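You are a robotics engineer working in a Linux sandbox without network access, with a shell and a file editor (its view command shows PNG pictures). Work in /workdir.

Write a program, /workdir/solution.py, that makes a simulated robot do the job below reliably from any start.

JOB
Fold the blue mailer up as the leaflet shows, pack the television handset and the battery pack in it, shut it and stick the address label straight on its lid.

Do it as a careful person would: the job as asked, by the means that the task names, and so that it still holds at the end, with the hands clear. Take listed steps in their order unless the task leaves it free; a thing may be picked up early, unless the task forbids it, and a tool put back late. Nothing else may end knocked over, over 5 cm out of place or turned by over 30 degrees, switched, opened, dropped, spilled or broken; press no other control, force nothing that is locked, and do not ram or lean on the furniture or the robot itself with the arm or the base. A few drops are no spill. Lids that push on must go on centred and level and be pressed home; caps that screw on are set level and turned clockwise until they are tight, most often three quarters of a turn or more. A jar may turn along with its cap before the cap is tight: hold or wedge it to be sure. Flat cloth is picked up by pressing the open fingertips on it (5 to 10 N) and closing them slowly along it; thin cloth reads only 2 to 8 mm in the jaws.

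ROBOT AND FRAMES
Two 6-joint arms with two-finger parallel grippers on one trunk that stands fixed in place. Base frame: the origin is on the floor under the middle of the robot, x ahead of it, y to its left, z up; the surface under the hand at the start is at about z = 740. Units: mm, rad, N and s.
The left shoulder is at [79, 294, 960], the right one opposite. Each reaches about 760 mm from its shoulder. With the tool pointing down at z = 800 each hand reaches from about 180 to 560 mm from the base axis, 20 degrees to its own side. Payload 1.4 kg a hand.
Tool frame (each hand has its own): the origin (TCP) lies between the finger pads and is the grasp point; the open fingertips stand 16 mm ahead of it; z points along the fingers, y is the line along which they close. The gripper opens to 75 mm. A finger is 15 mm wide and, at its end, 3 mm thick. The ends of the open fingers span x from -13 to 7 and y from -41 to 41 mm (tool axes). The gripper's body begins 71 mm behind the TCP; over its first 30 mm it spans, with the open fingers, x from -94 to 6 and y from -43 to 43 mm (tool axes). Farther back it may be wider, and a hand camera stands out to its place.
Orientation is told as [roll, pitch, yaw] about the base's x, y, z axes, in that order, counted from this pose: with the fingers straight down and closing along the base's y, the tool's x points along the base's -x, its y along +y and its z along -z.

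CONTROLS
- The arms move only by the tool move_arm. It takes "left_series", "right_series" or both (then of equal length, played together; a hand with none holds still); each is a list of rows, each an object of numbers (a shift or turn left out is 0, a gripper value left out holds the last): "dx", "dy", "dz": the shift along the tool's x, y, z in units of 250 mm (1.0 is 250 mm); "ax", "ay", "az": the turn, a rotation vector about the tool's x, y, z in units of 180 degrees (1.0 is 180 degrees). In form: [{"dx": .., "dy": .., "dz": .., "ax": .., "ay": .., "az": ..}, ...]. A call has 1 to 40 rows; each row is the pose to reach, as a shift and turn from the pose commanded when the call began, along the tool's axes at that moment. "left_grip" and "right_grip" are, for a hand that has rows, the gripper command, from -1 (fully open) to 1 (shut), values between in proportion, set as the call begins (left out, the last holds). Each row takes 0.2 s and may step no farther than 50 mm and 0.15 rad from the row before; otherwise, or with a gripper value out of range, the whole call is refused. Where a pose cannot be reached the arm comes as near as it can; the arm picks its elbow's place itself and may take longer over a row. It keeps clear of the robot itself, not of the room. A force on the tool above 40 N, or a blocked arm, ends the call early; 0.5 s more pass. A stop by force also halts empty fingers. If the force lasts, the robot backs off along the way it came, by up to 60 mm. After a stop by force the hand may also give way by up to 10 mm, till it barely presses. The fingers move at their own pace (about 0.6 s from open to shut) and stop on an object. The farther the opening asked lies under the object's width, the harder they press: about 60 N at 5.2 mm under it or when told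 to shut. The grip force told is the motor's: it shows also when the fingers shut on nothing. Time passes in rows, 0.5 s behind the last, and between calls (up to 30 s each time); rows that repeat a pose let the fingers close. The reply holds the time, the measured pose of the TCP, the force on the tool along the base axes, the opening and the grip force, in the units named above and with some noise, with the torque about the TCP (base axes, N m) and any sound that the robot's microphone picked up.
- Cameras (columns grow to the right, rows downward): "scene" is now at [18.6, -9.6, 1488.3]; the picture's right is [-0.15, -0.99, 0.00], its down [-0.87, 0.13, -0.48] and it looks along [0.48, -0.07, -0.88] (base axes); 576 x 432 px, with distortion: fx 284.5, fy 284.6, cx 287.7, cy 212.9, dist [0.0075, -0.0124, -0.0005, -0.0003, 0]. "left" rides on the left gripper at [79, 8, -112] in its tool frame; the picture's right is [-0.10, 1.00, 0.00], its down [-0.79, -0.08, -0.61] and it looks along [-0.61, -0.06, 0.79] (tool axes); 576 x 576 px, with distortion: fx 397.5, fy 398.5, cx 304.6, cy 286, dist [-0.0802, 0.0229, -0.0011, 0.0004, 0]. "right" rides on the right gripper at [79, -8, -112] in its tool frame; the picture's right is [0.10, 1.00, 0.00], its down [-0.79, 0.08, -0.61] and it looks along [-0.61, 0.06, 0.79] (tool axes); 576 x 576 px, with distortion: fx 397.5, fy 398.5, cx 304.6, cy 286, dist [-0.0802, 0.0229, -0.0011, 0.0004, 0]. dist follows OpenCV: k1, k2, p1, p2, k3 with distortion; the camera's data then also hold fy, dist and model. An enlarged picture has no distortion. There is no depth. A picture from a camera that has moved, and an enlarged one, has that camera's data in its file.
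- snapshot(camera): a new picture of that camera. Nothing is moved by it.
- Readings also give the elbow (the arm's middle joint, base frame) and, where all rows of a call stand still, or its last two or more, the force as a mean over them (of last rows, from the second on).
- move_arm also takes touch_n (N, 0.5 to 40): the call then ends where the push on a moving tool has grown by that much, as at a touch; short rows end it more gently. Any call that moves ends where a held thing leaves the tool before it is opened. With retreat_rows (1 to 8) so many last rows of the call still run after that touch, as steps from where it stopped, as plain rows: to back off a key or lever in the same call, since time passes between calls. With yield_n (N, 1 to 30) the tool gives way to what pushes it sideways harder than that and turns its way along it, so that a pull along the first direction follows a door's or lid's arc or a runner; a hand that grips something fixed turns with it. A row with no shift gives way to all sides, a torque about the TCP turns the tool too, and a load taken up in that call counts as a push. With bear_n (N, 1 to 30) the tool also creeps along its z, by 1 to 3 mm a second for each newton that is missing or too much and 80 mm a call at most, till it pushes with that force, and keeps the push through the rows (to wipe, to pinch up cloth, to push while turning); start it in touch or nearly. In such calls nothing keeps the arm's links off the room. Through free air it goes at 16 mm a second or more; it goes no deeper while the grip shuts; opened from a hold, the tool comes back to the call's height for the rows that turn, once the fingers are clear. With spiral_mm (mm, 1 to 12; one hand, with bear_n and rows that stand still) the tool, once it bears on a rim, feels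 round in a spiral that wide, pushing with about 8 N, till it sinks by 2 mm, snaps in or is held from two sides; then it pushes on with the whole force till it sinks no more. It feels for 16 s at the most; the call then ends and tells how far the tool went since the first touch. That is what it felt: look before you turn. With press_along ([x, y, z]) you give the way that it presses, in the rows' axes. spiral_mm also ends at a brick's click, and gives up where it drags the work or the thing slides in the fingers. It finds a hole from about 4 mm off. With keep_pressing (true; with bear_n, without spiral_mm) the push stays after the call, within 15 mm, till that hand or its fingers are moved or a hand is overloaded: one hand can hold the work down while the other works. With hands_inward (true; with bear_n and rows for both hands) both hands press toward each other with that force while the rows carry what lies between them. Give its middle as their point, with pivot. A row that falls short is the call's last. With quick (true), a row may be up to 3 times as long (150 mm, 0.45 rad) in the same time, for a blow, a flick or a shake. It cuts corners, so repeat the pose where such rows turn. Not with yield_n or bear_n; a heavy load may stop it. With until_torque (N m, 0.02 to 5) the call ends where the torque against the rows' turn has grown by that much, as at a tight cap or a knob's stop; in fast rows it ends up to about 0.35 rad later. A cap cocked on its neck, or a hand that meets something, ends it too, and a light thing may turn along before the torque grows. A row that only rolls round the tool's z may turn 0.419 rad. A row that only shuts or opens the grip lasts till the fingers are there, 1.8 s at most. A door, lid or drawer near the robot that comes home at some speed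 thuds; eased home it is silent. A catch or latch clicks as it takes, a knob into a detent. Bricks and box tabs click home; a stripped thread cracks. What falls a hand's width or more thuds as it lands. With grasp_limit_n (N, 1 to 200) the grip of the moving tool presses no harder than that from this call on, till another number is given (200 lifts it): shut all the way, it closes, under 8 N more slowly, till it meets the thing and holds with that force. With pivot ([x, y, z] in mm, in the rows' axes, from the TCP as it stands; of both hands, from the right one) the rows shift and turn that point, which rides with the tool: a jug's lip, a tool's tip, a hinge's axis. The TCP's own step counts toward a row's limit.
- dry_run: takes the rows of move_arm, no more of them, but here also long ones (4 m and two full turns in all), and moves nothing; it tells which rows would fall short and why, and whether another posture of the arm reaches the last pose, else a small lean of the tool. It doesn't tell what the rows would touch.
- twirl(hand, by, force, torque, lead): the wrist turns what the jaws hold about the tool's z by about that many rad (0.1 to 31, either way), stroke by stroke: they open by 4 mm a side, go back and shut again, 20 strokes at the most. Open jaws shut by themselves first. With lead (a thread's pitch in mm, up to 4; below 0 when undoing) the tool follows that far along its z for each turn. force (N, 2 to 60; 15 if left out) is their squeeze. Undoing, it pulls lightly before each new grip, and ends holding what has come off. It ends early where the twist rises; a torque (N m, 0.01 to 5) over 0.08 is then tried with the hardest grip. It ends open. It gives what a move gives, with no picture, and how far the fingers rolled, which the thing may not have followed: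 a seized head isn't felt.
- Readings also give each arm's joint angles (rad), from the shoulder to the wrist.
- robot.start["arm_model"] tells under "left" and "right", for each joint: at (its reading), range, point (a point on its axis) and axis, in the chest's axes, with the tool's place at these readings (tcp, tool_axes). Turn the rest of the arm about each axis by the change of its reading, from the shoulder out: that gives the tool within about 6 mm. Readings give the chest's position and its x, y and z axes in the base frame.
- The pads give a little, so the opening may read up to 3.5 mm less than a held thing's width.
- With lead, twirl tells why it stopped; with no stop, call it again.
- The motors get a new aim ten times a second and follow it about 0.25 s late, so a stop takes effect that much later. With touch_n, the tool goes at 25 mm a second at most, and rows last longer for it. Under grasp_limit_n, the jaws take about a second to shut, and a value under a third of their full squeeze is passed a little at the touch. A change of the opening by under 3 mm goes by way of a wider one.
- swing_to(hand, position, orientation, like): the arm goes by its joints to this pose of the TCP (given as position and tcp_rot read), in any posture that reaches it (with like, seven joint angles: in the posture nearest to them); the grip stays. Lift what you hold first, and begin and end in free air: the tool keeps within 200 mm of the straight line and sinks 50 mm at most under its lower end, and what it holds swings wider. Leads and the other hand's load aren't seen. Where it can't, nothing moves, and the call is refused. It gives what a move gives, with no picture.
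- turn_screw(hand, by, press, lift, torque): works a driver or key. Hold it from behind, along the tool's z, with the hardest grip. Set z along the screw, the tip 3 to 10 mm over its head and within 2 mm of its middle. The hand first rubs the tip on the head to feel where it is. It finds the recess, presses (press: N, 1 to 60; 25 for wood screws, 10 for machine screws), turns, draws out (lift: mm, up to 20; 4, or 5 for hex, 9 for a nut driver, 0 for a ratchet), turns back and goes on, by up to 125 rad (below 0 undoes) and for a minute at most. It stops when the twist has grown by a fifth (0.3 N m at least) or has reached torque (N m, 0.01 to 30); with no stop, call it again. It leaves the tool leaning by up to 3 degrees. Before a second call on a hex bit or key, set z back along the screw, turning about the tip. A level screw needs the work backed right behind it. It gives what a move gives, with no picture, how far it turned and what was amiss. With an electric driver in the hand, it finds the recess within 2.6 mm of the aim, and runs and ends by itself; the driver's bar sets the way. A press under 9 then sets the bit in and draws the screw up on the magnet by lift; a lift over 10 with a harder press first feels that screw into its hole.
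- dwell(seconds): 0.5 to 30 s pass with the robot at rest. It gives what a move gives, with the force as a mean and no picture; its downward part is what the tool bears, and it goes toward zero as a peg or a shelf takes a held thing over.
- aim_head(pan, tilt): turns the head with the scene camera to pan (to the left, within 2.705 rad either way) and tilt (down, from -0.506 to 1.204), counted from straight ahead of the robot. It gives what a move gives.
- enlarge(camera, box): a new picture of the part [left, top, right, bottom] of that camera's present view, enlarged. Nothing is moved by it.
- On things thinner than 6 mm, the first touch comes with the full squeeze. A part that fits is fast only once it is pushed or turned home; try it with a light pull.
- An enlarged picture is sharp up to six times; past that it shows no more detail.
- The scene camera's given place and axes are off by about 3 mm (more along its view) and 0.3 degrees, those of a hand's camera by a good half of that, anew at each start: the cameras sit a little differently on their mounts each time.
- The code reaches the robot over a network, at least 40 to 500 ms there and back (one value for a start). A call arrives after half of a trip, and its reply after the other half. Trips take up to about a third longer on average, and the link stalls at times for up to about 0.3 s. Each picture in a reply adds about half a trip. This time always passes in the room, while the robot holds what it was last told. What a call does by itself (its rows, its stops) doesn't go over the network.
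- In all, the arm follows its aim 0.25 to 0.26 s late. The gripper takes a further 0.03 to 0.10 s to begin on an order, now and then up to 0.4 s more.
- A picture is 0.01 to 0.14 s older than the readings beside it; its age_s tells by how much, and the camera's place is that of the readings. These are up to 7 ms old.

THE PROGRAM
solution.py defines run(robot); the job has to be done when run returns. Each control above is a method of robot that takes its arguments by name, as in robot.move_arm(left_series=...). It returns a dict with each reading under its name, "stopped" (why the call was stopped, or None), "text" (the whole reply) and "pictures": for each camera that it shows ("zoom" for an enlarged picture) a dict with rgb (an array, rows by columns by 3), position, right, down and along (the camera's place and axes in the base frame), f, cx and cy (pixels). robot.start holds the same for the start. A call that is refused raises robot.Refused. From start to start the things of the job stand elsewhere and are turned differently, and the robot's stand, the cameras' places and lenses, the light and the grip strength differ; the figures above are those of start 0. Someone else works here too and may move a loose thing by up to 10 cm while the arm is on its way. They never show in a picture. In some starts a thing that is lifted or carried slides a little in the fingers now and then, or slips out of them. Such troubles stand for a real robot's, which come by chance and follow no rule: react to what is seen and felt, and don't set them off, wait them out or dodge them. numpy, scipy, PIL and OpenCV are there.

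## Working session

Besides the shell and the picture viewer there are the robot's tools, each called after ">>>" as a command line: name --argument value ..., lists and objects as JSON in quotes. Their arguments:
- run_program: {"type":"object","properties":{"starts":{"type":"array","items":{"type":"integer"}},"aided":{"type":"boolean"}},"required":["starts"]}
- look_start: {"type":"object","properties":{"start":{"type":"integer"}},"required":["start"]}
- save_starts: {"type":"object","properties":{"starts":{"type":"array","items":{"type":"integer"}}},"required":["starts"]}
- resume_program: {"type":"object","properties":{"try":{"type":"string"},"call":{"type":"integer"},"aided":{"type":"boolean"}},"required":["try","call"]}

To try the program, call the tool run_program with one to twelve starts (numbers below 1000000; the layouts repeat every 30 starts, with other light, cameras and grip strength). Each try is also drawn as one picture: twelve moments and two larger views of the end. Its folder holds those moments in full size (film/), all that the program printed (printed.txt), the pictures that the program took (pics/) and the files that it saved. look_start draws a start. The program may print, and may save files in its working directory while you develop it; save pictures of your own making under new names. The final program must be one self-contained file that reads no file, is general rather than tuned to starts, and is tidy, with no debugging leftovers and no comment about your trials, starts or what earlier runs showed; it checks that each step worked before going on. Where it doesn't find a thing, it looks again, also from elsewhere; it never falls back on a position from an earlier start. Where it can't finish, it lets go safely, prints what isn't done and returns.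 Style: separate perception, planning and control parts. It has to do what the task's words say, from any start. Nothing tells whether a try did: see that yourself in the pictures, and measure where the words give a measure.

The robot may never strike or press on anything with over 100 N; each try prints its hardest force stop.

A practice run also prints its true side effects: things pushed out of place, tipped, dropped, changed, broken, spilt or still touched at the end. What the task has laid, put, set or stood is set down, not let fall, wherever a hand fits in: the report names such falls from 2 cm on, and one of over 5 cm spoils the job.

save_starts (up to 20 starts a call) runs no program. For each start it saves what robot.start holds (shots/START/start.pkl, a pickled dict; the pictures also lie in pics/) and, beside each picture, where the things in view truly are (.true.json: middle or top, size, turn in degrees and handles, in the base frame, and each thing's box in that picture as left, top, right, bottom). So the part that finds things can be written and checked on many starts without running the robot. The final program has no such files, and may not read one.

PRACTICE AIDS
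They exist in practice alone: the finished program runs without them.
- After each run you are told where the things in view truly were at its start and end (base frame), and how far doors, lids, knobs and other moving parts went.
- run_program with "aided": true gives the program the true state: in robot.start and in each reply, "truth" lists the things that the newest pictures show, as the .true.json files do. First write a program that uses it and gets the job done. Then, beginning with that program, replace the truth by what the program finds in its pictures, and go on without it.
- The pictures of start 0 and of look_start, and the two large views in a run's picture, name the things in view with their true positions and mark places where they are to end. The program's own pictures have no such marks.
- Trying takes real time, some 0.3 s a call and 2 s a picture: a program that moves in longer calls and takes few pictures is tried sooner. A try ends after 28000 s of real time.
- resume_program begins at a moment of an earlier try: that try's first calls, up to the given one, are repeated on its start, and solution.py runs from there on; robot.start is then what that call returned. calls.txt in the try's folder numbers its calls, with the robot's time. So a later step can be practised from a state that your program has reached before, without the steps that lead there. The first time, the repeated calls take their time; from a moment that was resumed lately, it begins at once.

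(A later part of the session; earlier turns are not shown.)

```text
truly, at the end (base frame, mm): blue mailer middle [400.0, -21.0, 741.0], turned -78.0 degrees; address label middle [414.0, -41.0, 802.0], turned -79.0 degrees; label feeder middle [335.0, -355.0, 777.0], turned -75.0 degrees; blue mailer right front ear middle [386.0, -121.0, 773.0], turned to 89.5 degrees (shut 90.0, open 0.0); blue mailer right wall top middle [419.0, -114.0, 803.0], turned to 84.5 degrees (shut 90.0, open 0.0); blue mailer left wall top middle [380.0, 72.0, 803.0], turned to 83.7 degrees (shut 90.0, open 0.0); blue mailer left front ear middle [347.0, 65.0, 773.0], turned to 89.4 degrees (shut 90.0, open 0.0); blue mailer right outer wall middle [420.0, -117.0, 772.0], turned to 89.6 degrees (shut 90.0, open 0.0); blue mailer right inner wall middle [418.0, -110.0, 773.0], turned to 94.8 degrees (shut 90.0, open 0.0); blue mailer right lid wing middle [418.0, -105.0, 778.0], turned to 91.6 degrees (shut 90.0, open 0.0); blue mailer left outer wall middle [380.0, 76.0, 772.0], turned to 89.6 degrees (shut 90.0, open 0.0); blue mailer left inner wall middle [381.0, 69.0, 773.0], turned to 95.6 degrees (shut 90.0, open 0.0); blue mailer left lid wing middle [383.0, 64.0, 778.0], turned to 91.6 degrees (shut 90.0, open 0.0); blue mailer front wall middle [343.0, -33.0, 772.0], turned to 83.3 degrees (shut 90.0, open 0.0); blue mailer tuck flap middle [349.0, -31.0, 771.0], turned to 88.1 degrees (shut 90.0, open 0.0); blue mailer lid middle [400.0, -21.0, 800.0], turned to 91.3 degrees (shut 90.0, open 0.0)
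truly, parts that move: blue mailer left inner wall turns from 90 (shut) to 0 (open) degrees: 0 at the start, 0 to 110.2 on the way, 95.6 at the end; blue mailer left wall top turns from 90 (shut) to 0 (open) degrees: 0 at the start, 0 to 88.4 on the way, 83.7 at the end; blue mailer left outer wall turns from 90 (shut) to 0 (open) degrees: -0 at the start, -0.1 to 91.8 on the way, 89.6 at the end; blue mailer left front ear turns from 90 (shut) to 0 (open) degrees: -0 at the start, -8.5 to 149 on the way, 89.4 at the end; blue mailer left back ear turns from 90 (shut) to 0 (open) degrees: 0 at the start, -13.4 to 149.1 on the way, 89.5 at the end; blue mailer front wall turns from 90 (shut) to 0 (open) degrees: 0 at the start, 0 to 139 on the way, 83.3 at the end; blue mailer right outer wall turns from 90 (shut) to 0 (open) degrees: -0 at the start, -0.1 to 91 on the way, 89.6 at the end; blue mailer right front ear turns from 90 (shut) to 0 (open) degrees: -0 at the start, -8.5 to 150.1 on the way, 89.5 at the end
ck flat 78
ck 90 90
ck 106 106
ck 135 135
ck 151 151
ck 168 168
ck 179 179
ck 203 203
ck 214 214
ck 238 238
ck 254 254
ck 287 287
ck 303 303
ck 326 326
ck 343 343
ck 360 360
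ck 379 379
ck 395 395
ck 408 408
ck 434 434
ck 447 447
ck 466 466
ck 481 481
ck 488 488
ck 519 519
ck 528 528
Done; the label is 0 degrees off straight.

start 34: the program ran to its end; ended at 1345 s after 616 calls; force stops 0; side effects: none; picture: runs/085_start34/film.png
truly, at the start (base frame, mm): blue mailer middle [416.0, -128.0, 742.0], turned 134.0 degrees; television handset middle [252.0, 123.0, 749.0], turned -55.0 degrees; blue mailer inside top [413.0, -131.0, 743.0], turned 134.0 degrees; battery pack middle [431.0, 110.0, 748.0], turned 4.0 degrees; address label middle [372.0, -452.0, 815.0], turned -86.0 degrees; blue mailer lid middle [295.0, -245.0, 742.0], turned to 0.0 degrees (shut 90.0, open 0.0); blue mailer back wall middle [355.0, -187.0, 742.0], turned to -0.0 degrees (shut 90.0, open 0.0); blue mailer left lid wing middle [371.0, -324.0, 742.0], turned to -0.0 degrees (shut 90.0, open 0.0); blue mailer tuck flap middle [238.0, -300.0, 742.0], turned to 0.0 degrees (shut 90.0, open 0.0); blue mailer left back ear middle [439.0, -272.0, 742.0], turned to -0.0 degrees (shut 90.0, open 0.0); blue mailer right lid wing middle [219.0, -167.0, 742.0], turned to -0.0 degrees (shut 90.0, open 0.0); blue mailer right back ear middle [273.0, -101.0, 742.0], turned to -0.0 degrees (shut 90.0, open 0.0); blue mailer right inner wall middle [279.0, 13.0, 742.0], turned to 0.0 degrees (shut 90.0, open 0.0); blue mailer right wall top middle [302.0, -11.0, 742.0], turned to 0.0 degrees (shut 90.0, open 0.0); blue mailer left outer wall middle [505.0, -221.0, 742.0], turned to 0.0 degrees (shut 90.0, open 0.0); blue mailer right outer wall middle [326.0, -36.0, 742.0], turned to -0.0 degrees (shut 90.0, open 0.0)
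truly, at the end (base frame, mm): blue mailer middle [403.0, -24.0, 741.0], turned -65.0 degrees; address label middle [416.0, -43.0, 802.0], turned -68.0 degrees; label feeder middle [413.0, -449.0, 777.0], turned -86.0 degrees; blue mailer right front ear middle [412.0, -124.0, 773.0], turned to 89.4 degrees (shut 90.0, open 0.0); blue mailer right wall top middle [443.0, -110.0, 803.0], turned to 82.8 degrees (shut 90.0, open 0.0); blue mailer left wall top middle [362.0, 63.0, 803.0], turned to 82.8 degrees (shut 90.0, open 0.0); blue mailer right outer wall middle [444.0, -113.0, 772.0], turned to 89.6 degrees (shut 90.0, open 0.0); blue mailer left outer wall middle [361.0, 66.0, 772.0], turned to 89.6 degrees (shut 90.0, open 0.0); blue mailer right lid wing middle [440.0, -101.0, 778.0], turned to 91.7 degrees (shut 90.0, open 0.0); blue mailer right inner wall middle [441.0, -106.0, 773.0], turned to 96.5 degrees (shut 90.0, open 0.0); blue mailer left inner wall middle [364.0, 59.0, 773.0], turned to 96.5 degrees (shut 90.0, open 0.0); blue mailer left front ear middle [332.0, 48.0, 773.0], turned to 89.4 degrees (shut 90.0, open 0.0); blue mailer left lid wing middle [366.0, 56.0, 778.0], turned to 89.5 degrees (shut 90.0, open 0.0); blue mailer front wall middle [351.0, -48.0, 772.0], turned to 83.4 degrees (shut 90.0, open 0.0); blue mailer tuck flap middle [356.0, -45.0, 771.0], turned to 88.1 degrees (shut 90.0, open 0.0); blue mailer lid middle [403.0, -23.0, 800.0], turned to 91.3 degrees (shut 90.0, open 0.0)
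truly, parts that move: blue mailer lid turns from 90 (shut) to 0 (open) degrees: 0 at the start, -60.4 to 91.3 on the way, 91.3 at the end; blue mailer back wall turns from 90 (shut) to 0 (open) degrees: -0 at the start, -0.1 to 145.5 on the way, 91.2 at the end; blue mailer left lid wing turns from 90 (shut) to 0 (open) degrees: -0 at the start, -0 to 159.2 on the way, 89.5 at the end; blue mailer tuck flap turns from 90 (shut) to 0 (open) degrees: 0 at the start, -1.7 to 110.4 on the way, 88.1 at the end; blue mailer left back ear turns from 90 (shut) to 0 (open) degrees: -0 at the start, -11.8 to 149.7 on the way, 89.5 at the end; blue mailer right lid wing turns from 90 (shut) to 0 (open) degrees: -0 at the start, -0 to 165.6 on the way, 91.7 at the end; blue mailer right back ear turns from 90 (shut) to 0 (open) degrees: -0 at the start, -25.4 to 149.6 on the way, 89.5 at the end; blue mailer right inner wall turns from 90 (shut) to 0 (open) degrees: 0 at the start, 0 to 110.8 on the way, 96.5 at the end
ck flat 128
ck 140 140
ck 156 156
ck 185 185
ck 201 201
ck 218 218
ck 229 229
ck 253 253
ck 264 264
ck 288 288
ck 304 304
ck 340 340
ck 365 365
ck 381 381
ck 409 409
ck 426 426
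ck 443 443
ck 462 462
ck 478 478
ck 491 491
ck 517 517
ck 530 530
ck 549 549
ck 564 564
ck 573 573
ck 606 606
ck 615 615
Done; the label is 4 degrees off straight.

start 35: the program ran to its end; ended at 1359 s after 693 calls; force stops 0; side effects: none; picture: runs/085_start35/film.png
truly, at the start (base frame, mm): blue mailer middle [468.0, -110.0, 741.0], turned -124.0 degrees; television handset middle [546.0, 149.0, 749.0], turned 46.0 degrees; blue mailer inside top [471.0, -112.0, 743.0], turned -124.0 degrees; battery pack middle [434.0, 174.0, 748.0], turned 87.0 degrees; address label middle [403.0, -470.0, 815.0], turned -95.0 degrees; blue mailer front wall middle [398.0, -63.0, 741.0], turned to 0.0 degrees (shut 90.0, open 0.0); blue mailer right inner wall middle [357.0, -272.0, 741.0], turned to 0.0 degrees (shut 90.0, open 0.0); blue mailer right wall top middle [376.0, -245.0, 741.0], turned to 0.0 degrees (shut 90.0, open 0.0); blue mailer right outer wall middle [395.0, -217.0, 741.0], turned to -0.0 degrees (shut 90.0, open 0.0); blue mailer right front ear middle [332.0, -162.0, 741.0], turned to -0.0 degrees (shut 90.0, open 0.0); blue mailer left front ear middle [465.0, 35.0, 741.0], turned to -0.0 degrees (shut 90.0, open 0.0); blue mailer right back ear middle [470.0, -255.0, 741.0], turned to 0.0 degrees (shut 90.0, open 0.0); label feeder middle [443.0, -473.0, 777.0], turned -95.0 degrees; blue mailer right lid wing middle [545.0, -295.0, 741.0], turned to 0.0 degrees (shut 90.0, open 0.0); blue mailer left outer wall middle [540.0, -3.0, 741.0], turned to -0.0 degrees (shut 90.0, open 0.0); blue mailer back wall middle [538.0, -158.0, 741.0], turned to -0.0 degrees (shut 90.0, open 0.0)
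truly, at the end (base frame, mm): blue mailer middle [395.0, 17.0, 741.0], turned -92.0 degrees; address label middle [285.0, -222.0, 740.0], turned 146.0 degrees; label feeder middle [443.0, -473.0, 777.0], turned -95.0 degrees; blue mailer left wall top middle [398.0, 113.0, 803.0], turned to 82.2 degrees (shut 90.0, open 0.0); blue mailer left front ear middle [365.0, 114.0, 773.0], turned to 89.4 degrees (shut 90.0, open 0.0); blue mailer right wall top middle [392.0, -78.0, 803.0], turned to 85.3 degrees (shut 90.0, open 0.0); blue mailer right front ear middle [358.0, -76.0, 773.0], turned to 89.7 degrees (shut 90.0, open 0.0); blue mailer left outer wall middle [398.0, 116.0, 772.0], turned to 89.6 degrees (shut 90.0, open 0.0); blue mailer right outer wall middle [392.0, -81.0, 772.0], turned to 89.6 degrees (shut 90.0, open 0.0); blue mailer left inner wall middle [398.0, 109.0, 773.0], turned to 97.0 degrees (shut 90.0, open 0.0); blue mailer left lid wing middle [399.0, 104.0, 778.0], turned to 91.9 degrees (shut 90.0, open 0.0); blue mailer right inner wall middle [392.0, -74.0, 773.0], turned to 94.0 degrees (shut 90.0, open 0.0); blue mailer right lid wing middle [393.0, -68.0, 778.0], turned to 93.3 degrees (shut 90.0, open 0.0); blue mailer front wall middle [338.0, 19.0, 772.0], turned to 83.4 degrees (shut 90.0, open 0.0); blue mailer tuck flap middle [344.0, 19.0, 771.0], turned to 88.1 degrees (shut 90.0, open 0.0); blue mailer lid middle [395.0, 17.0, 800.0], turned to 91.3 degrees (shut 90.0, open 0.0)
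truly, parts that move: blue mailer front wall turns from 90 (shut) to 0 (open) degrees: 0 at the start, -4.4 to 137.4 on the way, 83.4 at the end; blue mailer right inner wall turns from 90 (shut) to 0 (open) degrees: 0 at the start, 0 to 111.1 on the way, 94 at the end; blue mailer right wall top turns from 90 (shut) to 0 (open) degrees: 0 at the start, 0 to 89.9 on the way, 85.3 at the end; blue mailer right outer wall turns from 90 (shut) to 0 (open) degrees: -0 at the start, -0.1 to 92 on the way, 89.6 at the end; blue mailer right front ear turns from 90 (shut) to 0 (open) degrees: -0 at the start, -5.3 to 150.1 on the way, 89.7 at the end; blue mailer left front ear turns from 90 (shut) to 0 (open) degrees: -0 at the start, -5.3 to 149.9 on the way, 89.4 at the end; blue mailer right back ear turns from 90 (shut) to 0 (open) degrees: 0 at the start, -28 to 149.9 on the way, 89.5 at the end; blue mailer right lid wing turns from 90 (shut) to 0 (open) degrees: 0 at the start, 0 to 166.8 on the way, 93.3 at the end
ck flat 92
ck 104 104
ck 120 120
ck 146 146
ck 162 162
ck 173 173
ck 197 197
ck 208 208
ck 232 232
ck 248 248
ck 281 281
ck 311 311
ck 321 321
ck 337 337
ck 367 367
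ck 400 400
ck 425 425
ck 442 442
ck 459 459
ck 478 478
ck 494 494
ck 507 507
ck 533 533
ck 546 546
ck 565 565
ck 580 580
ck 589 589
Trying to stick the label on: the right hand does not reach [382.   2. 860.].
ck 606 606
Trying to find the label: the address label is not in view.
ck 627 627
Trying to find the label: the address label is not in view.
ck 648 648
Trying to find the label: the address label is not in view.
ck 669 669
Trying to find the label: the address label is not in view.
ck 690 690
Giving up, as the attempts to find the label failed. Not done: label it.

start 37: the program ran to its end; ended at 1190 s after 527 calls; force stops 0; side effects: none; picture: runs/085_start37/film.png
truly, at the start (base frame, mm): blue mailer middle [387.0, -64.0, 741.0], turned -100.0 degrees; television handset middle [358.0, 300.0, 749.0], turned 136.0 degrees; blue mailer inside top [391.0, -65.0, 743.0], turned -100.0 degrees; battery pack middle [279.0, 124.0, 748.0], turned 176.0 degrees; address label middle [358.0, -464.0, 815.0], turned -115.0 degrees; blue mailer right front ear middle [285.0, -167.0, 741.0], turned to -0.0 degrees (shut 90.0, open 0.0); blue mailer left front ear middle [326.0, 67.0, 741.0], turned to -0.0 degrees (shut 90.0, open 0.0); blue mailer right outer wall middle [365.0, -191.0, 741.0], turned to -0.0 degrees (shut 90.0, open 0.0); blue mailer right wall top middle [359.0, -225.0, 741.0], turned to 0.0 degrees (shut 90.0, open 0.0); blue mailer front wall middle [304.0, -50.0, 741.0], turned to 0.0 degrees (shut 90.0, open 0.0); blue mailer right inner wall middle [353.0, -257.0, 741.0], turned to 0.0 degrees (shut 90.0, open 0.0); blue mailer left outer wall middle [409.0, 63.0, 741.0], turned to -0.0 degrees (shut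 90.0, open 0.0); blue mailer left wall top middle [415.0, 96.0, 741.0], turned to 0.0 degrees (shut 90.0, open 0.0); blue mailer right back ear middle [448.0, -196.0, 741.0], turned to 0.0 degrees (shut 90.0, open 0.0); blue mailer left inner wall middle [421.0, 129.0, 741.0], turned to 0.0 degrees (shut 90.0, open 0.0); blue mailer back wall middle [470.0, -79.0, 741.0], turned to -0.0 degrees (shut 90.0, open 0.0)
truly, at the end (base frame, mm): blue mailer middle [382.0, 8.0, 741.0], turned -91.0 degrees; battery pack middle [352.0, 13.0, 751.0], turned -91.0 degrees; address label middle [387.0, -11.0, 810.0], turned -86.0 degrees; label feeder middle [395.0, -482.0, 777.0], turned -115.0 degrees; blue mailer right wall top middle [381.0, -87.0, 803.0], turned to 85.3 degrees (shut 90.0, open 0.0); blue mailer left wall top middle [383.0, 103.0, 803.0], turned to 84.5 degrees (shut 90.0, open 0.0); blue mailer right front ear middle [348.0, -87.0, 773.0], turned to 89.4 degrees (shut 90.0, open 0.0); blue mailer left front ear middle [350.0, 103.0, 773.0], turned to 89.4 degrees (shut 90.0, open 0.0); blue mailer right lid wing middle [379.0, -78.0, 786.0], turned to 93.2 degrees (shut 90.0, open 0.0); blue mailer right outer wall middle [381.0, -91.0, 772.0], turned to 89.6 degrees (shut 90.0, open 0.0); blue mailer left lid wing middle [381.0, 94.0, 786.0], turned to 92.7 degrees (shut 90.0, open 0.0); blue mailer left outer wall middle [383.0, 106.0, 772.0], turned to 89.6 degrees (shut 90.0, open 0.0); blue mailer right inner wall middle [382.0, -83.0, 773.0], turned to 94.0 degrees (shut 90.0, open 0.0); blue mailer left inner wall middle [383.0, 99.0, 773.0], turned to 94.8 degrees (shut 90.0, open 0.0); blue mailer tuck flap middle [330.0, 8.0, 787.0], turned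 to 94.5 degrees (shut 90.0, open 0.0); blue mailer lid middle [383.0, 8.0, 808.0], turned to 82.5 degrees (shut 90.0, open 0.0)
truly, parts that move: blue mailer right front ear turns from 90 (shut) to 0 (open) degrees: -0 at the start, -9.1 to 150.1 on the way, 89.4 at the end; blue mailer left front ear turns from 90 (shut) to 0 (open) degrees: -0 at the start, -9.1 to 149.2 on the way, 89.4 at the end; blue mailer right outer wall turns from 90 (shut) to 0 (open) degrees: -0 at the start, -0.1 to 91.4 on the way, 89.6 at the end; blue mailer right wall top turns from 90 (shut) to 0 (open) degrees: 0 at the start, 0 to 89.9 on the way, 85.3 at the end; blue mailer front wall turns from 90 (shut) to 0 (open) degrees: 0 at the start, 0 to 139.3 on the way, 83.5 at the end; blue mailer right inner wall turns from 90 (shut) to 0 (open) degrees: 0 at the start, 0 to 110.6 on the way, 94 at the end; blue mailer left outer wall turns from 90 (shut) to 0 (open) degrees: -0 at the start, -0.1 to 91.7 on the way, 89.6 at the end; blue mailer left wall top turns from 90 (shut) to 0 (open) degrees: 0 at the start, 0 to 89.3 on the way, 84.5 at the end
ck flat 76
ck 88 88
ck 104 104
ck 129 129
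ck 145 145
ck 162 162
ck 173 173
ck 186 186
ck 210 210
ck 221 221
ck 245 245
ck 261 261
ck 289 289
ck 305 305
ck 329 329
ck 346 346
ck 363 363
ck 382 382
ck 398 398
ck 411 411
ck 437 437
ck 450 450
ck 469 469
ck 484 484
ck 496 496
ck 517 517
ck 526 526
Done; the label is 4 degrees off straight.

start 39: the program ran to its end; ended at 1254 s after 608 calls; force stops 1, the hardest at 40 N; side effects: none; picture: runs/085_start39/film.png
truly, at the start (base frame, mm): blue mailer middle [277.0, -177.0, 741.0], turned -111.0 degrees; television handset middle [372.0, 304.0, 749.0], turned -107.0 degrees; blue mailer inside top [280.0, -179.0, 743.0], turned -111.0 degrees; battery pack middle [513.0, 99.0, 748.0], turned 63.0 degrees; address label middle [348.0, -474.0, 815.0], turned -86.0 degrees; blue mailer back wall middle [356.0, -208.0, 741.0], turned to -0.0 degrees (shut 90.0, open 0.0); blue mailer right back ear middle [311.0, -318.0, 741.0], turned to 0.0 degrees (shut 90.0, open 0.0); blue mailer right lid wing middle [393.0, -341.0, 741.0], turned to 0.0 degrees (shut 90.0, open 0.0); blue mailer lid middle [433.0, -239.0, 741.0], turned to -0.0 degrees (shut 90.0, open 0.0); blue mailer right outer wall middle [230.0, -298.0, 741.0], turned to -0.0 degrees (shut 90.0, open 0.0); blue mailer right wall top middle [217.0, -329.0, 741.0], turned to 0.0 degrees (shut 90.0, open 0.0); blue mailer tuck flap middle [506.0, -268.0, 741.0], turned to -0.0 degrees (shut 90.0, open 0.0); blue mailer right inner wall middle [205.0, -360.0, 741.0], turned to 0.0 degrees (shut 90.0, open 0.0); label feeder middle [388.0, -471.0, 777.0], turned -86.0 degrees; blue mailer left back ear middle [398.0, -97.0, 741.0], turned to 0.0 degrees (shut 90.0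, open 0.0); blue mailer left lid wing middle [473.0, -137.0, 741.0], turned to 0.0 degrees (shut 90.0, open 0.0)
truly, at the end (base frame, mm): blue mailer middle [400.0, -28.0, 741.0], turned -64.0 degrees; address label middle [417.0, -47.0, 810.0], turned -65.0 degrees; label feeder middle [388.0, -471.0, 777.0], turned -86.0 degrees; blue mailer right front ear middle [412.0, -128.0, 773.0], turned to 89.4 degrees (shut 90.0, open 0.0); blue mailer right wall top middle [442.0, -114.0, 803.0], turned to 88.5 degrees (shut 90.0, open 0.0); blue mailer left wall top middle [358.0, 57.0, 803.0], turned to 86.7 degrees (shut 90.0, open 0.0); blue mailer right lid wing middle [436.0, -105.0, 786.0], turned to 95.1 degrees (shut 90.0, open 0.0); blue mailer tuck flap middle [354.0, -51.0, 787.0], turned to 94.6 degrees (shut 90.0, open 0.0); blue mailer right outer wall middle [444.0, -117.0, 772.0], turned to 89.5 degrees (shut 90.0, open 0.0); blue mailer right inner wall middle [441.0, -110.0, 773.0], turned to 90.8 degrees (shut 90.0, open 0.0); blue mailer left outer wall middle [357.0, 60.0, 772.0], turned to 89.6 degrees (shut 90.0, open 0.0); blue mailer front wall middle [349.0, -53.0, 772.0], turned to 83.9 degrees (shut 90.0, open 0.0); blue mailer left lid wing middle [360.0, 48.0, 786.0], turned to 91.7 degrees (shut 90.0, open 0.0); blue mailer left inner wall middle [360.0, 54.0, 773.0], turned to 92.6 degrees (shut 90.0, open 0.0); blue mailer left front ear middle [328.0, 43.0, 773.0], turned to 89.4 degrees (shut 90.0, open 0.0); blue mailer lid middle [401.0, -28.0, 808.0], turned to 82.5 degrees (shut 90.0, open 0.0)
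truly, parts that move: blue mailer back wall turns from 90 (shut) to 0 (open) degrees: -0 at the start, -0 to 153.8 on the way, 91.3 at the end; blue mailer right back ear turns from 90 (shut) to 0 (open) degrees: 0 at the start, -54.2 to 148.8 on the way, 89.5 at the end; blue mailer right lid wing turns from 90 (shut) to 0 (open) degrees: 0 at the start, 0 to 167.4 on the way, 95.1 at the end; blue mailer lid turns from 90 (shut) to 0 (open) degrees: -0 at the start, -72 to 82.7 on the way, 82.5 at the end; blue mailer right outer wall turns from 90 (shut) to 0 (open) degrees: -0 at the start, -0.1 to 90.6 on the way, 89.5 at the end; blue mailer right wall top turns from 90 (shut) to 0 (open) degrees: 0 at the start, 0 to 90 on the way, 88.5 at the end; blue mailer tuck flap turns from 90 (shut) to 0 (open) degrees: -0 at the start, -1.4 to 111.4 on the way, 94.6 at the end; blue mailer right inner wall turns from 90 (shut) to 0 (open) degrees: 0 at the start, 0 to 110.4 on the way, 90.8 at the end
Trying again: stopped in row 10 (left hand): the held thing left the tool; the commanded pose is now the measured one.
ck flat 98
ck 110 110
ck 126 126
ck 152 152
ck 176 176
ck 189 189
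ck 200 200
ck 224 224
ck 235 235
ck 259 259
Trying to raise the right wall: stopped in row 9 (right hand): the force on the tool passed its limit at 40 N (the readings are from after the stop); the commanded pose is now the measured one.
ck 277 277
ck 290 290
ck 318 318
ck 334 334
ck 364 364
ck 375 375
ck 398 398
ck 415 415
ck 432 432
ck 451 451
ck 467 467
ck 482 482
ck 509 509
ck 522 522
ck 541 541
ck 556 556
ck 565 565
ck 598 598
ck 607 607
Done; the label is 0 degrees off straight.

start 40: the program ran to its end; ended at 1132 s after 504 calls; force stops 0; side effects: none; picture: runs/085_start40/film.png
truly, at the start (base frame, mm): blue mailer middle [383.0, -67.0, 741.0], turned -113.0 degrees; television handset middle [292.0, 161.0, 749.0], turned 113.0 degrees; blue mailer inside top [387.0, -68.0, 743.0], turned -113.0 degrees; battery pack middle [402.0, 254.0, 748.0], turned 79.0 degrees; address label middle [412.0, -429.0, 815.0], turned -83.0 degrees; blue mailer right outer wall middle [332.0, -185.0, 741.0], turned to -0.0 degrees (shut 90.0, open 0.0); blue mailer right wall top middle [319.0, -216.0, 741.0], turned to 0.0 degrees (shut 90.0, open 0.0); blue mailer right inner wall middle [306.0, -247.0, 741.0], turned to 0.0 degrees (shut 90.0, open 0.0); blue mailer left front ear middle [354.0, 75.0, 741.0], turned to -0.0 degrees (shut 90.0, open 0.0); blue mailer right back ear middle [413.0, -208.0, 741.0], turned to 0.0 degrees (shut 90.0, open 0.0); blue mailer right front ear middle [260.0, -143.0, 741.0], turned to -0.0 degrees (shut 90.0, open 0.0); blue mailer left outer wall middle [434.0, 52.0, 741.0], turned to -0.0 degrees (shut 90.0, open 0.0); blue mailer left wall top middle [448.0, 83.0, 741.0], turned to 0.0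 degrees (shut 90.0, open 0.0); blue mailer left inner wall middle [461.0, 114.0, 741.0], turned to 0.0 degrees (shut 90.0, open 0.0); blue mailer back wall middle [461.0, -100.0, 741.0], turned to -0.0 degrees (shut 90.0, open 0.0); blue mailer front wall middle [306.0, -33.0, 741.0], turned to 0.0 degrees (shut 90.0, open 0.0)
truly, at the end (base frame, mm): blue mailer middle [399.0, -23.0, 741.0], turned -66.0 degrees; television handset middle [420.0, -16.0, 752.0], turned 114.0 degrees; address label middle [415.0, -45.0, 809.0], turned -68.0 degrees; label feeder middle [453.0, -424.0, 777.0], turned -83.0 degrees; blue mailer right front ear middle [407.0, -124.0, 773.0], turned to 89.4 degrees (shut 90.0, open 0.0); blue mailer right wall top middle [438.0, -110.0, 803.0], turned to 84.0 degrees (shut 90.0, open 0.0); blue mailer left wall top middle [360.0, 64.0, 803.0], turned to 82.9 degrees (shut 90.0, open 0.0); blue mailer right lid wing middle [432.0, -103.0, 786.0], turned to 91.6 degrees (shut 90.0, open 0.0); blue mailer right outer wall middle [439.0, -113.0, 772.0], turned to 89.6 degrees (shut 90.0, open 0.0); blue mailer right inner wall middle [436.0, -107.0, 773.0], turned to 95.3 degrees (shut 90.0, open 0.0); blue mailer tuck flap middle [351.0, -45.0, 787.0], turned to 94.4 degrees (shut 90.0, open 0.0); blue mailer left outer wall middle [358.0, 67.0, 772.0], turned to 89.6 degrees (shut 90.0, open 0.0); blue mailer left lid wing middle [361.0, 54.0, 786.0], turned to 92.6 degrees (shut 90.0, open 0.0); blue mailer front wall middle [346.0, -47.0, 772.0], turned to 83.3 degrees (shut 90.0, open 0.0); blue mailer left front ear middle [329.0, 50.0, 773.0], turned to 89.4 degrees (shut 90.0, open 0.0); blue mailer left inner wall middle [361.0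, 60.0, 773.0], turned to 96.4 degrees (shut 90.0, open 0.0)
truly, parts that move: blue mailer right outer wall turns from 90 (shut) to 0 (open) degrees: -0 at the start, -0.1 to 91.6 on the way, 89.6 at the end; blue mailer right wall top turns from 90 (shut) to 0 (open) degrees: 0 at the start, 0 to 87.8 on the way, 84 at the end; blue mailer right inner wall turns from 90 (shut) to 0 (open) degrees: 0 at the start, 0 to 110.2 on the way, 95.3 at the end; blue mailer left front ear turns from 90 (shut) to 0 (open) degrees: -0 at the start, -8.2 to 150.1 on the way, 89.4 at the end; blue mailer right back ear turns from 90 (shut) to 0 (open) degrees: 0 at the start, -21.2 to 149 on the way, 89.5 at the end; blue mailer right front ear turns from 90 (shut) to 0 (open) degrees: -0 at the start, -8.2 to 150.1 on the way, 89.4 at the end; blue mailer left outer wall turns from 90 (shut) to 0 (open) degrees: -0 at the start, -0.1 to 92 on the way, 89.6 at the end; blue mailer left wall top turns from 90 (shut) to 0 (open) degrees: 0 at the start, 0 to 87.9 on the way, 82.9 at the end
ck flat 76
ck 88 88
ck 104 104
ck 133 133
ck 149 149
ck 160 160
ck 184 184
ck 195 195
ck 219 219
ck 235 235
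ck 260 260
ck 276 276
ck 299 299
ck 316 316
ck 333 333
ck 352 352
ck 368 368
ck 381 381
ck 407 407
ck 420 420
ck 439 439
ck 454 454
ck 461 461
ck 494 494
ck 503 503
Done; the label is 0 degrees off straight.

start 41: the program ran to its end; ended at 1357 s after 603 calls; force stops 0; side effects: none; picture: runs/085_start41/film.png
truly, at the start (base frame, mm): blue mailer middle [263.0, -158.0, 741.0], turned -75.0 degrees; television handset middle [308.0, 177.0, 749.0], turned -165.0 degrees; blue mailer inside top [267.0, -157.0, 743.0], turned -75.0 degrees; battery pack middle [457.0, 99.0, 748.0], turned -8.0 degrees; address label middle [382.0, -522.0, 815.0], turned -57.0 degrees; blue mailer left back ear middle [311.0, -21.0, 741.0], turned to 0.0 degrees (shut 90.0, open 0.0); blue mailer left outer wall middle [229.0, -33.0, 741.0], turned to -0.0 degrees (shut 90.0, open 0.0); blue mailer right back ear middle [374.0, -250.0, 741.0], turned to 0.0 degrees (shut 90.0, open 0.0); blue mailer left wall top middle [220.0, -1.0, 741.0], turned to 0.0 degrees (shut 90.0, open 0.0); blue mailer right wall top middle [306.0, -315.0, 741.0], turned to 0.0 degrees (shut 90.0, open 0.0); blue mailer left inner wall middle [211.0, 32.0, 741.0], turned to 0.0 degrees (shut 90.0, open 0.0); blue mailer right inner wall middle [315.0, -347.0, 741.0], turned to 0.0 degrees (shut 90.0, open 0.0); blue mailer right outer wall middle [297.0, -282.0, 741.0], turned to -0.0 degrees (shut 90.0, open 0.0); blue mailer right lid wing middle [453.0, -219.0, 741.0], turned to 0.0 degrees (shut 90.0, open 0.0); blue mailer left lid wing middle [396.0, -8.0, 741.0], turned to 0.0 degrees (shut 90.0, open 0.0); blue mailer left front ear middle [151.0, -65.0, 741.0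], turned to -0.0 degrees (shut 90.0, open 0.0)
truly, at the end (base frame, mm): blue mailer middle [404.0, -17.0, 741.0], turned -63.0 degrees; address label middle [422.0, -36.0, 802.0], turned -73.0 degrees; label feeder middle [416.0, -500.0, 777.0], turned -57.0 degrees; blue mailer right front ear middle [418.0, -117.0, 773.0], turned to 89.4 degrees (shut 90.0, open 0.0); blue mailer right wall top middle [448.0, -102.0, 803.0], turned to 80.7 degrees (shut 90.0, open 0.0); blue mailer left wall top middle [361.0, 68.0, 803.0], turned to 85.7 degrees (shut 90.0, open 0.0); blue mailer right outer wall middle [449.0, -105.0, 772.0], turned to 89.6 degrees (shut 90.0, open 0.0); blue mailer left outer wall middle [359.0, 71.0, 772.0], turned to 89.6 degrees (shut 90.0, open 0.0); blue mailer right lid wing middle [444.0, -93.0, 778.0], turned to 94.2 degrees (shut 90.0, open 0.0); blue mailer right inner wall middle [446.0, -98.0, 774.0], turned to 98.5 degrees (shut 90.0, open 0.0); blue mailer front wall middle [353.0, -43.0, 772.0], turned to 83.5 degrees (shut 90.0, open 0.0); blue mailer left inner wall middle [362.0, 64.0, 773.0], turned to 93.6 degrees (shut 90.0, open 0.0); blue mailer left front ear middle [331.0, 52.0, 773.0], turned to 89.4 degrees (shut 90.0, open 0.0); blue mailer left lid wing middle [366.0, 60.0, 778.0], turned to 92.3 degrees (shut 90.0, open 0.0); blue mailer tuck flap middle [359.0, -41.0, 771.0], turned to 88.1 degrees (shut 90.0, open 0.0); blue mailer lid middle [405.0, -17.0, 800.0], turned to 91.3 degrees (shut 90.0, open 0.0)
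truly, parts that move: blue mailer left back ear turns from 90 (shut) to 0 (open) degrees: 0 at the start, -8.8 to 149.3 on the way, 89.5 at the end; blue mailer left outer wall turns from 90 (shut) to 0 (open) degrees: -0 at the start, -0.1 to 91.8 on the way, 89.6 at the end; blue mailer right back ear turns from 90 (shut) to 0 (open) degrees: 0 at the start, -20.6 to 149 on the way, 89.5 at the end; blue mailer left wall top turns from 90 (shut) to 0 (open) degrees: 0 at the start, 0 to 89.3 on the way, 85.7 at the end; blue mailer right wall top turns from 90 (shut) to 0 (open) degrees: 0 at the start, 0 to 88.1 on the way, 80.7 at the end; blue mailer left inner wall turns from 90 (shut) to 0 (open) degrees: 0 at the start, 0 to 107.5 on the way, 93.6 at the end; blue mailer right inner wall turns from 90 (shut) to 0 (open) degrees: 0 at the start, 0 to 111.2 on the way, 98.5 at the end; blue mailer right outer wall turns from 90 (shut) to 0 (open) degrees: -0 at the start, -0.1 to 90.9 on the way, 89.6 at the end
ck flat 81
Trying to raise a wing: an edge of the card keeps slipping off the finger.
ck 108 108
ck 124 124
ck 140 140
ck 169 169
ck 185 185
ck 202 202
ck 215 215
ck 226 226
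ck 250 250
ck 261 261
ck 285 285
ck 301 301
ck 334 334
ck 344 344
ck 360 360
ck 388 388
ck 405 405
ck 422 422
ck 441 441
ck 457 457
ck 470 470
ck 496 496
ck 509 509
ck 528 528
ck 543 543
ck 561 561
ck 593 593
ck 602 602
Done; the label is 10 degrees off straight.

start 43: the program ran to its end; ended at 1164 s after 513 calls; force stops 0; side effects: none; picture: runs/085_start43/film.png
truly, at the start (base frame, mm): blue mailer middle [435.0, 5.0, 741.0], turned -38.0 degrees; television handset middle [407.0, 414.0, 749.0], turned 82.0 degrees; blue mailer inside top [437.0, 8.0, 743.0], turned -38.0 degrees; battery pack middle [373.0, 268.0, 748.0], turned 160.0 degrees; address label middle [413.0, -287.0, 815.0], turned -89.0 degrees; blue mailer left back ear middle [393.0, 143.0, 741.0], turned to 0.0 degrees (shut 90.0, open 0.0); blue mailer left inner wall middle [281.0, 126.0, 741.0], turned to 0.0 degrees (shut 90.0, open 0.0); blue mailer left wall top middle [307.0, 105.0, 741.0], turned to -0.0 degrees (shut 90.0, open 0.0); blue mailer left lid wing middle [453.0, 204.0, 741.0], turned to 0.0 degrees (shut 90.0, open 0.0); blue mailer left outer wall middle [334.0, 84.0, 741.0], turned to -0.0 degrees (shut 90.0, open 0.0); label feeder middle [453.0, -286.0, 777.0], turned -89.0 degrees; blue mailer left front ear middle [290.0, 13.0, 741.0], turned to -0.0 degrees (shut 90.0, open 0.0); blue mailer back wall middle [487.0, 71.0, 741.0], turned to -0.0 degrees (shut 90.0, open 0.0); blue mailer lid middle [539.0, 136.0, 741.0], turned to -0.0 degrees (shut 90.0, open 0.0); blue mailer tuck flap middle [588.0, 198.0, 741.0], turned to -0.0 degrees (shut 90.0, open 0.0); blue mailer front wall middle [383.0, -62.0, 741.0], turned to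 0.0 degrees (shut 90.0, open 0.0)
truly, at the end (base frame, mm): blue mailer middle [397.0, 4.0, 741.0], turned -92.0 degrees; address label middle [401.0, -15.0, 802.0], turned -102.0 degrees; label feeder middle [454.0, -286.0, 777.0], turned -89.0 degrees; blue mailer left wall top middle [401.0, 99.0, 803.0], turned to 82.1 degrees (shut 90.0, open 0.0); blue mailer right wall top middle [393.0, -91.0, 803.0], turned to 85.2 degrees (shut 90.0, open 0.0); blue mailer left front ear middle [367.0, 101.0, 773.0], turned to 89.4 degrees (shut 90.0, open 0.0); blue mailer right front ear middle [359.0, -90.0, 773.0], turned to 89.4 degrees (shut 90.0, open 0.0); blue mailer left outer wall middle [401.0, 102.0, 772.0], turned to 89.6 degrees (shut 90.0, open 0.0); blue mailer right outer wall middle [393.0, -94.0, 772.0], turned to 89.6 degrees (shut 90.0, open 0.0); blue mailer left inner wall middle [401.0, 95.0, 773.0], turned to 97.1 degrees (shut 90.0, open 0.0); blue mailer left lid wing middle [401.0, 90.0, 778.0], turned to 92.5 degrees (shut 90.0, open 0.0); blue mailer right inner wall middle [393.0, -87.0, 773.0], turned to 94.1 degrees (shut 90.0, open 0.0); blue mailer right lid wing middle [394.0, -81.0, 778.0], turned to 94.6 degrees (shut 90.0, open 0.0); blue mailer front wall middle [339.0, 7.0, 772.0], turned to 83.4 degrees (shut 90.0, open 0.0); blue mailer tuck flap middle [345.0, 6.0, 771.0], turned to 88.1 degrees (shut 90.0, open 0.0); blue mailer lid middle [397.0, 4.0, 800.0], turned to 91.3 degrees (shut 90.0, open 0.0)
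truly, parts that move: blue mailer left back ear turns from 90 (shut) to 0 (open) degrees: 0 at the start, -10.9 to 148.7 on the way, 89.5 at the end; blue mailer left inner wall turns from 90 (shut) to 0 (open) degrees: 0 at the start, -0.1 to 110.1 on the way, 97.1 at the end; blue mailer left wall top turns from 90 (shut) to 0 (open) degrees: -0 at the start, -0 to 90.1 on the way, 82.1 at the end; blue mailer left lid wing turns from 90 (shut) to 0 (open) degrees: 0 at the start, 0 to 163.9 on the way, 92.5 at the end; blue mailer left outer wall turns from 90 (shut) to 0 (open) degrees: -0 at the start, -0.1 to 91.5 on the way, 89.6 at the end; blue mailer left front ear turns from 90 (shut) to 0 (open) degrees: -0 at the start, -9.7 to 149.9 on the way, 89.4 at the end; blue mailer back wall turns from 90 (shut) to 0 (open) degrees: -0 at the start, -0 to 145.1 on the way, 91.2 at the end; blue mailer lid turns from 90 (shut) to 0 (open) degrees: -0 at the start, -59.8 to 91.3 on the way, 91.3 at the end
ck flat 67
ck 79 79
ck 95 95
ck 124 124
ck 140 140
ck 157 157
ck 168 168
ck 192 192
ck 203 203
ck 227 227
ck 243 243
ck 271 271
ck 287 287
ck 315 315
ck 332 332
ck 349 349
ck 368 368
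ck 384 384
ck 399 399
ck 426 426
ck 439 439
ck 458 458
ck 473 473
ck 480 480
Trying to stick the label on: the right hand does not reach [333.  -2. 875.].
ck 503 503
ck 512 512
Done; the label is 9 degrees off straight.

start 44: the program ran to its end; ended at 1299 s after 650 calls; force stops 1, the hardest at 40 N; side effects: none; picture: runs/085_start44/film.png
truly, at the start (base frame, mm): blue mailer middle [372.0, -99.0, 741.0], turned -68.0 degrees; television handset middle [350.0, 249.0, 749.0], turned -118.0 degrees; blue mailer inside top [375.0, -98.0, 743.0], turned -68.0 degrees; battery pack middle [458.0, 133.0, 748.0], turned -131.0 degrees; address label middle [327.0, -414.0, 815.0], turned -104.0 degrees; blue mailer left inner wall middle [298.0, 83.0, 741.0], turned to 0.0 degrees (shut 90.0, open 0.0); blue mailer left wall top middle [311.0, 52.0, 741.0], turned to 0.0 degrees (shut 90.0, open 0.0); blue mailer left outer wall middle [324.0, 20.0, 741.0], turned to -0.0 degrees (shut 90.0, open 0.0); blue mailer left front ear middle [250.0, -20.0, 741.0], turned to -0.0 degrees (shut 90.0, open 0.0); blue mailer right front ear middle [339.0, -240.0, 741.0], turned to -0.0 degrees (shut 90.0, open 0.0); blue mailer left back ear middle [404.0, 42.0, 741.0], turned to 0.0 degrees (shut 90.0, open 0.0); blue mailer right outer wall middle [420.0, -219.0, 741.0], turned to -0.0 degrees (shut 90.0, open 0.0); blue mailer front wall middle [294.0, -131.0, 741.0], turned to 0.0 degrees (shut 90.0, open 0.0); blue mailer right wall top middle [433.0, -250.0, 741.0], turned to 0.0 degrees (shut 90.0, open 0.0); blue mailer right inner wall middle [445.0, -281.0, 741.0], turned to 0.0 degrees (shut 90.0, open 0.0); label feeder middle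 [366.0, -424.0, 777.0], turned -104.0 degrees
truly, at the end (base frame, mm): blue mailer middle [401.0, 5.0, 741.0], turned -92.0 degrees; address label middle [311.0, -210.0, 740.0], turned 137.0 degrees; label feeder middle [366.0, -424.0, 777.0], turned -104.0 degrees; blue mailer left wall top middle [405.0, 100.0, 803.0], turned to 81.2 degrees (shut 90.0, open 0.0); blue mailer left front ear middle [371.0, 101.0, 773.0], turned to 89.4 degrees (shut 90.0, open 0.0); blue mailer right wall top middle [398.0, -91.0, 803.0], turned to 82.2 degrees (shut 90.0, open 0.0); blue mailer right front ear middle [364.0, -89.0, 773.0], turned to 89.4 degrees (shut 90.0, open 0.0); blue mailer left outer wall middle [405.0, 103.0, 772.0], turned to 89.6 degrees (shut 90.0, open 0.0); blue mailer left inner wall middle [404.0, 96.0, 774.0], turned to 98.1 degrees (shut 90.0, open 0.0); blue mailer left lid wing middle [405.0, 90.0, 778.0], turned to 93.6 degrees (shut 90.0, open 0.0); blue mailer right outer wall middle [398.0, -94.0, 772.0], turned to 89.6 degrees (shut 90.0, open 0.0); blue mailer right inner wall middle [398.0, -87.0, 773.0], turned to 97.1 degrees (shut 90.0, open 0.0); blue mailer right lid wing middle [399.0, -81.0, 778.0], turned to 93.7 degrees (shut 90.0, open 0.0); blue mailer front wall middle [344.0, 7.0, 772.0], turned to 83.2 degrees (shut 90.0, open 0.0); blue mailer tuck flap middle [350.0, 6.0, 771.0], turned to 87.9 degrees (shut 90.0, open 0.0); blue mailer lid middle [402.0, 5.0, 800.0], turned to 91.5 degrees (shut 90.0, open 0.0)
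truly, parts that move: blue mailer left inner wall turns from 90 (shut) to 0 (open) degrees: 0 at the start, -0.1 to 110.9 on the way, 98.1 at the end; blue mailer left wall top turns from 90 (shut) to 0 (open) degrees: 0 at the start, 0 to 88.1 on the way, 81.2 at the end; blue mailer left outer wall turns from 90 (shut) to 0 (open) degrees: -0 at the start, -0.1 to 91.6 on the way, 89.6 at the end; blue mailer left front ear turns from 90 (shut) to 0 (open) degrees: -0 at the start, -11.4 to 149.6 on the way, 89.4 at the end; blue mailer right front ear turns from 90 (shut) to 0 (open) degrees: -0 at the start, -11.4 to 147.8 on the way, 89.4 at the end; blue mailer left back ear turns from 90 (shut) to 0 (open) degrees: 0 at the start, -9 to 149.5 on the way, 89.5 at the end; blue mailer right outer wall turns from 90 (shut) to 0 (open) degrees: -0 at the start, -0.1 to 91.8 on the way, 89.6 at the end; blue mailer front wall turns from 90 (shut) to 0 (open) degrees: 0 at the start, 0 to 140.4 on the way, 83.2 at the end
ck flat 77
ck 89 89
ck 105 105
ck 134 134
ck 150 150
ck 161 161
ck 185 185
ck 196 196
ck 220 220
ck 236 236
ck 270 270
ck 300 300
ck 310 310
ck 326 326
ck 359 359
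ck 384 384
ck 401 401
ck 418 418
ck 437 437
ck 453 453
ck 466 466
ck 492 492
ck 505 505
ck 524 524
ck 539 539
ck 546 546
Trying to stick the label on: stopped in row 2 (right hand): the force on the tool passed its limit at 40 N (the readings are from after the stop); the commanded pose is now the measured one.
ck 562 562
Trying to find the label: the address label is not in view.
ck 584 584
Trying to find the label: the address label is not in view.
ck 605 605
Trying to find the label: the address label is not in view.
ck 626 626
Trying to find the label: the address label is not in view.
ck 647 647
Giving up, as the attempts to find the label failed. Not done: label it.

start 47: the program ran to its end; ended at 1356 s after 659 calls; force stops 0; side effects: none; picture: runs/085_start47/film.png
truly, at the start (base frame, mm): blue mailer middle [448.0, -77.0, 741.0], turned 113.0 degrees; television handset middle [393.0, 498.0, 749.0], turned 137.0 degrees; blue mailer inside top [444.0, -79.0, 743.0], turned 113.0 degrees; battery pack middle [385.0, 361.0, 748.0], turned -93.0 degrees; address label middle [388.0, -365.0, 815.0], turned -69.0 degrees; blue mailer right inner wall middle [372.0, 104.0, 741.0], turned to 0.0 degrees (shut 90.0, open 0.0); label feeder middle [426.0, -351.0, 777.0], turned -69.0 degrees; blue mailer right wall top middle [385.0, 73.0, 741.0], turned to 0.0 degrees (shut 90.0, open 0.0); blue mailer right outer wall middle [398.0, 42.0, 741.0], turned to -0.0 degrees (shut 90.0, open 0.0); blue mailer right front ear middle [479.0, 64.0, 741.0], turned to -0.0 degrees (shut 90.0, open 0.0); blue mailer left lid wing middle [335.0, -243.0, 741.0], turned to 0.0 degrees (shut 90.0, open 0.0); blue mailer right back ear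 middle [325.0, 0.0, 741.0], turned to 0.0 degrees (shut 90.0, open 0.0); blue mailer left back ear middle [417.0, -219.0, 741.0], turned to 0.0 degrees (shut 90.0, open 0.0); blue mailer tuck flap middle [220.0, -172.0, 741.0], turned to -0.0 degrees (shut 90.0, open 0.0); blue mailer lid middle [293.0, -142.0, 741.0], turned to -0.0 degrees (shut 90.0, open 0.0); blue mailer right lid wing middle [251.0, -41.0, 741.0], turned to 0.0 degrees (shut 90.0, open 0.0)
truly, at the end (base frame, mm): blue mailer middle [387.0, -18.0, 741.0], turned -64.0 degrees; address label middle [404.0, -39.0, 802.0], turned -66.0 degrees; label feeder middle [426.0, -351.0, 777.0], turned -69.0 degrees; blue mailer right front ear middle [399.0, -118.0, 773.0], turned to 89.4 degrees (shut 90.0, open 0.0); blue mailer right wall top middle [429.0, -104.0, 803.0], turned to 84.5 degrees (shut 90.0, open 0.0); blue mailer left wall top middle [345.0, 67.0, 803.0], turned to 84.3 degrees (shut 90.0, open 0.0); blue mailer right outer wall middle [431.0, -107.0, 772.0], turned to 89.6 degrees (shut 90.0, open 0.0); blue mailer right lid wing middle [426.0, -95.0, 778.0], turned to 93.3 degrees (shut 90.0, open 0.0); blue mailer right inner wall middle [427.0, -100.0, 773.0], turned to 94.8 degrees (shut 90.0, open 0.0); blue mailer left outer wall middle [344.0, 70.0, 772.0], turned to 89.6 degrees (shut 90.0, open 0.0); blue mailer left front ear middle [315.0, 52.0, 773.0], turned to 89.4 degrees (shut 90.0, open 0.0); blue mailer left inner wall middle [347.0, 64.0, 773.0], turned to 95.0 degrees (shut 90.0, open 0.0); blue mailer front wall middle [336.0, -43.0, 772.0], turned to 83.4 degrees (shut 90.0, open 0.0); blue mailer left lid wing middle [350.0, 59.0, 778.0], turned to 93.8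 degrees (shut 90.0, open 0.0); blue mailer tuck flap middle [341.0, -41.0, 771.0], turned to 88.1 degrees (shut 90.0, open 0.0); blue mailer lid middle [387.0, -18.0, 800.0], turned to 91.3 degrees (shut 90.0, open 0.0)
truly, parts that move: blue mailer right inner wall turns from 90 (shut) to 0 (open) degrees: 0 at the start, -0.1 to 111.3 on the way, 94.8 at the end; blue mailer right wall top turns from 90 (shut) to 0 (open) degrees: 0 at the start, 0 to 88.8 on the way, 84.5 at the end; blue mailer right outer wall turns from 90 (shut) to 0 (open) degrees: -0 at the start, -0.1 to 90.8 on the way, 89.6 at the end; blue mailer right front ear turns from 90 (shut) to 0 (open) degrees: -0 at the start, -6.4 to 149.3 on the way, 89.4 at the end; blue mailer left lid wing turns from 90 (shut) to 0 (open) degrees: 0 at the start, 0 to 164.2 on the way, 93.8 at the end; blue mailer right back ear turns from 90 (shut) to 0 (open) degrees: 0 at the start, -27.9 to 149.7 on the way, 89.5 at the end; blue mailer left back ear turns from 90 (shut) to 0 (open) degrees: 0 at the start, -13.4 to 148.4 on the way, 89.5 at the end; blue mailer tuck flap turns from 90 (shut) to 0 (open) degrees: -0 at the start, -0 to 110.8 on the way, 88.1 at the end
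ck flat 150
ck 162 162
ck 178 178
ck 215 215
ck 231 231
ck 248 248
ck 261 261
ck 272 272
ck 296 296
ck 307 307
ck 331 331
ck 347 347
ck 381 381
ck 411 411
ck 427 427
ck 451 451
ck 468 468
ck 485 485
ck 504 504
ck 520 520
ck 533 533
ck 559 559
ck 574 574
ck 594 594
ck 609 609
ck 616 616
ck 649 649
ck 658 658
Done; the label is 2 degrees off straight.
```

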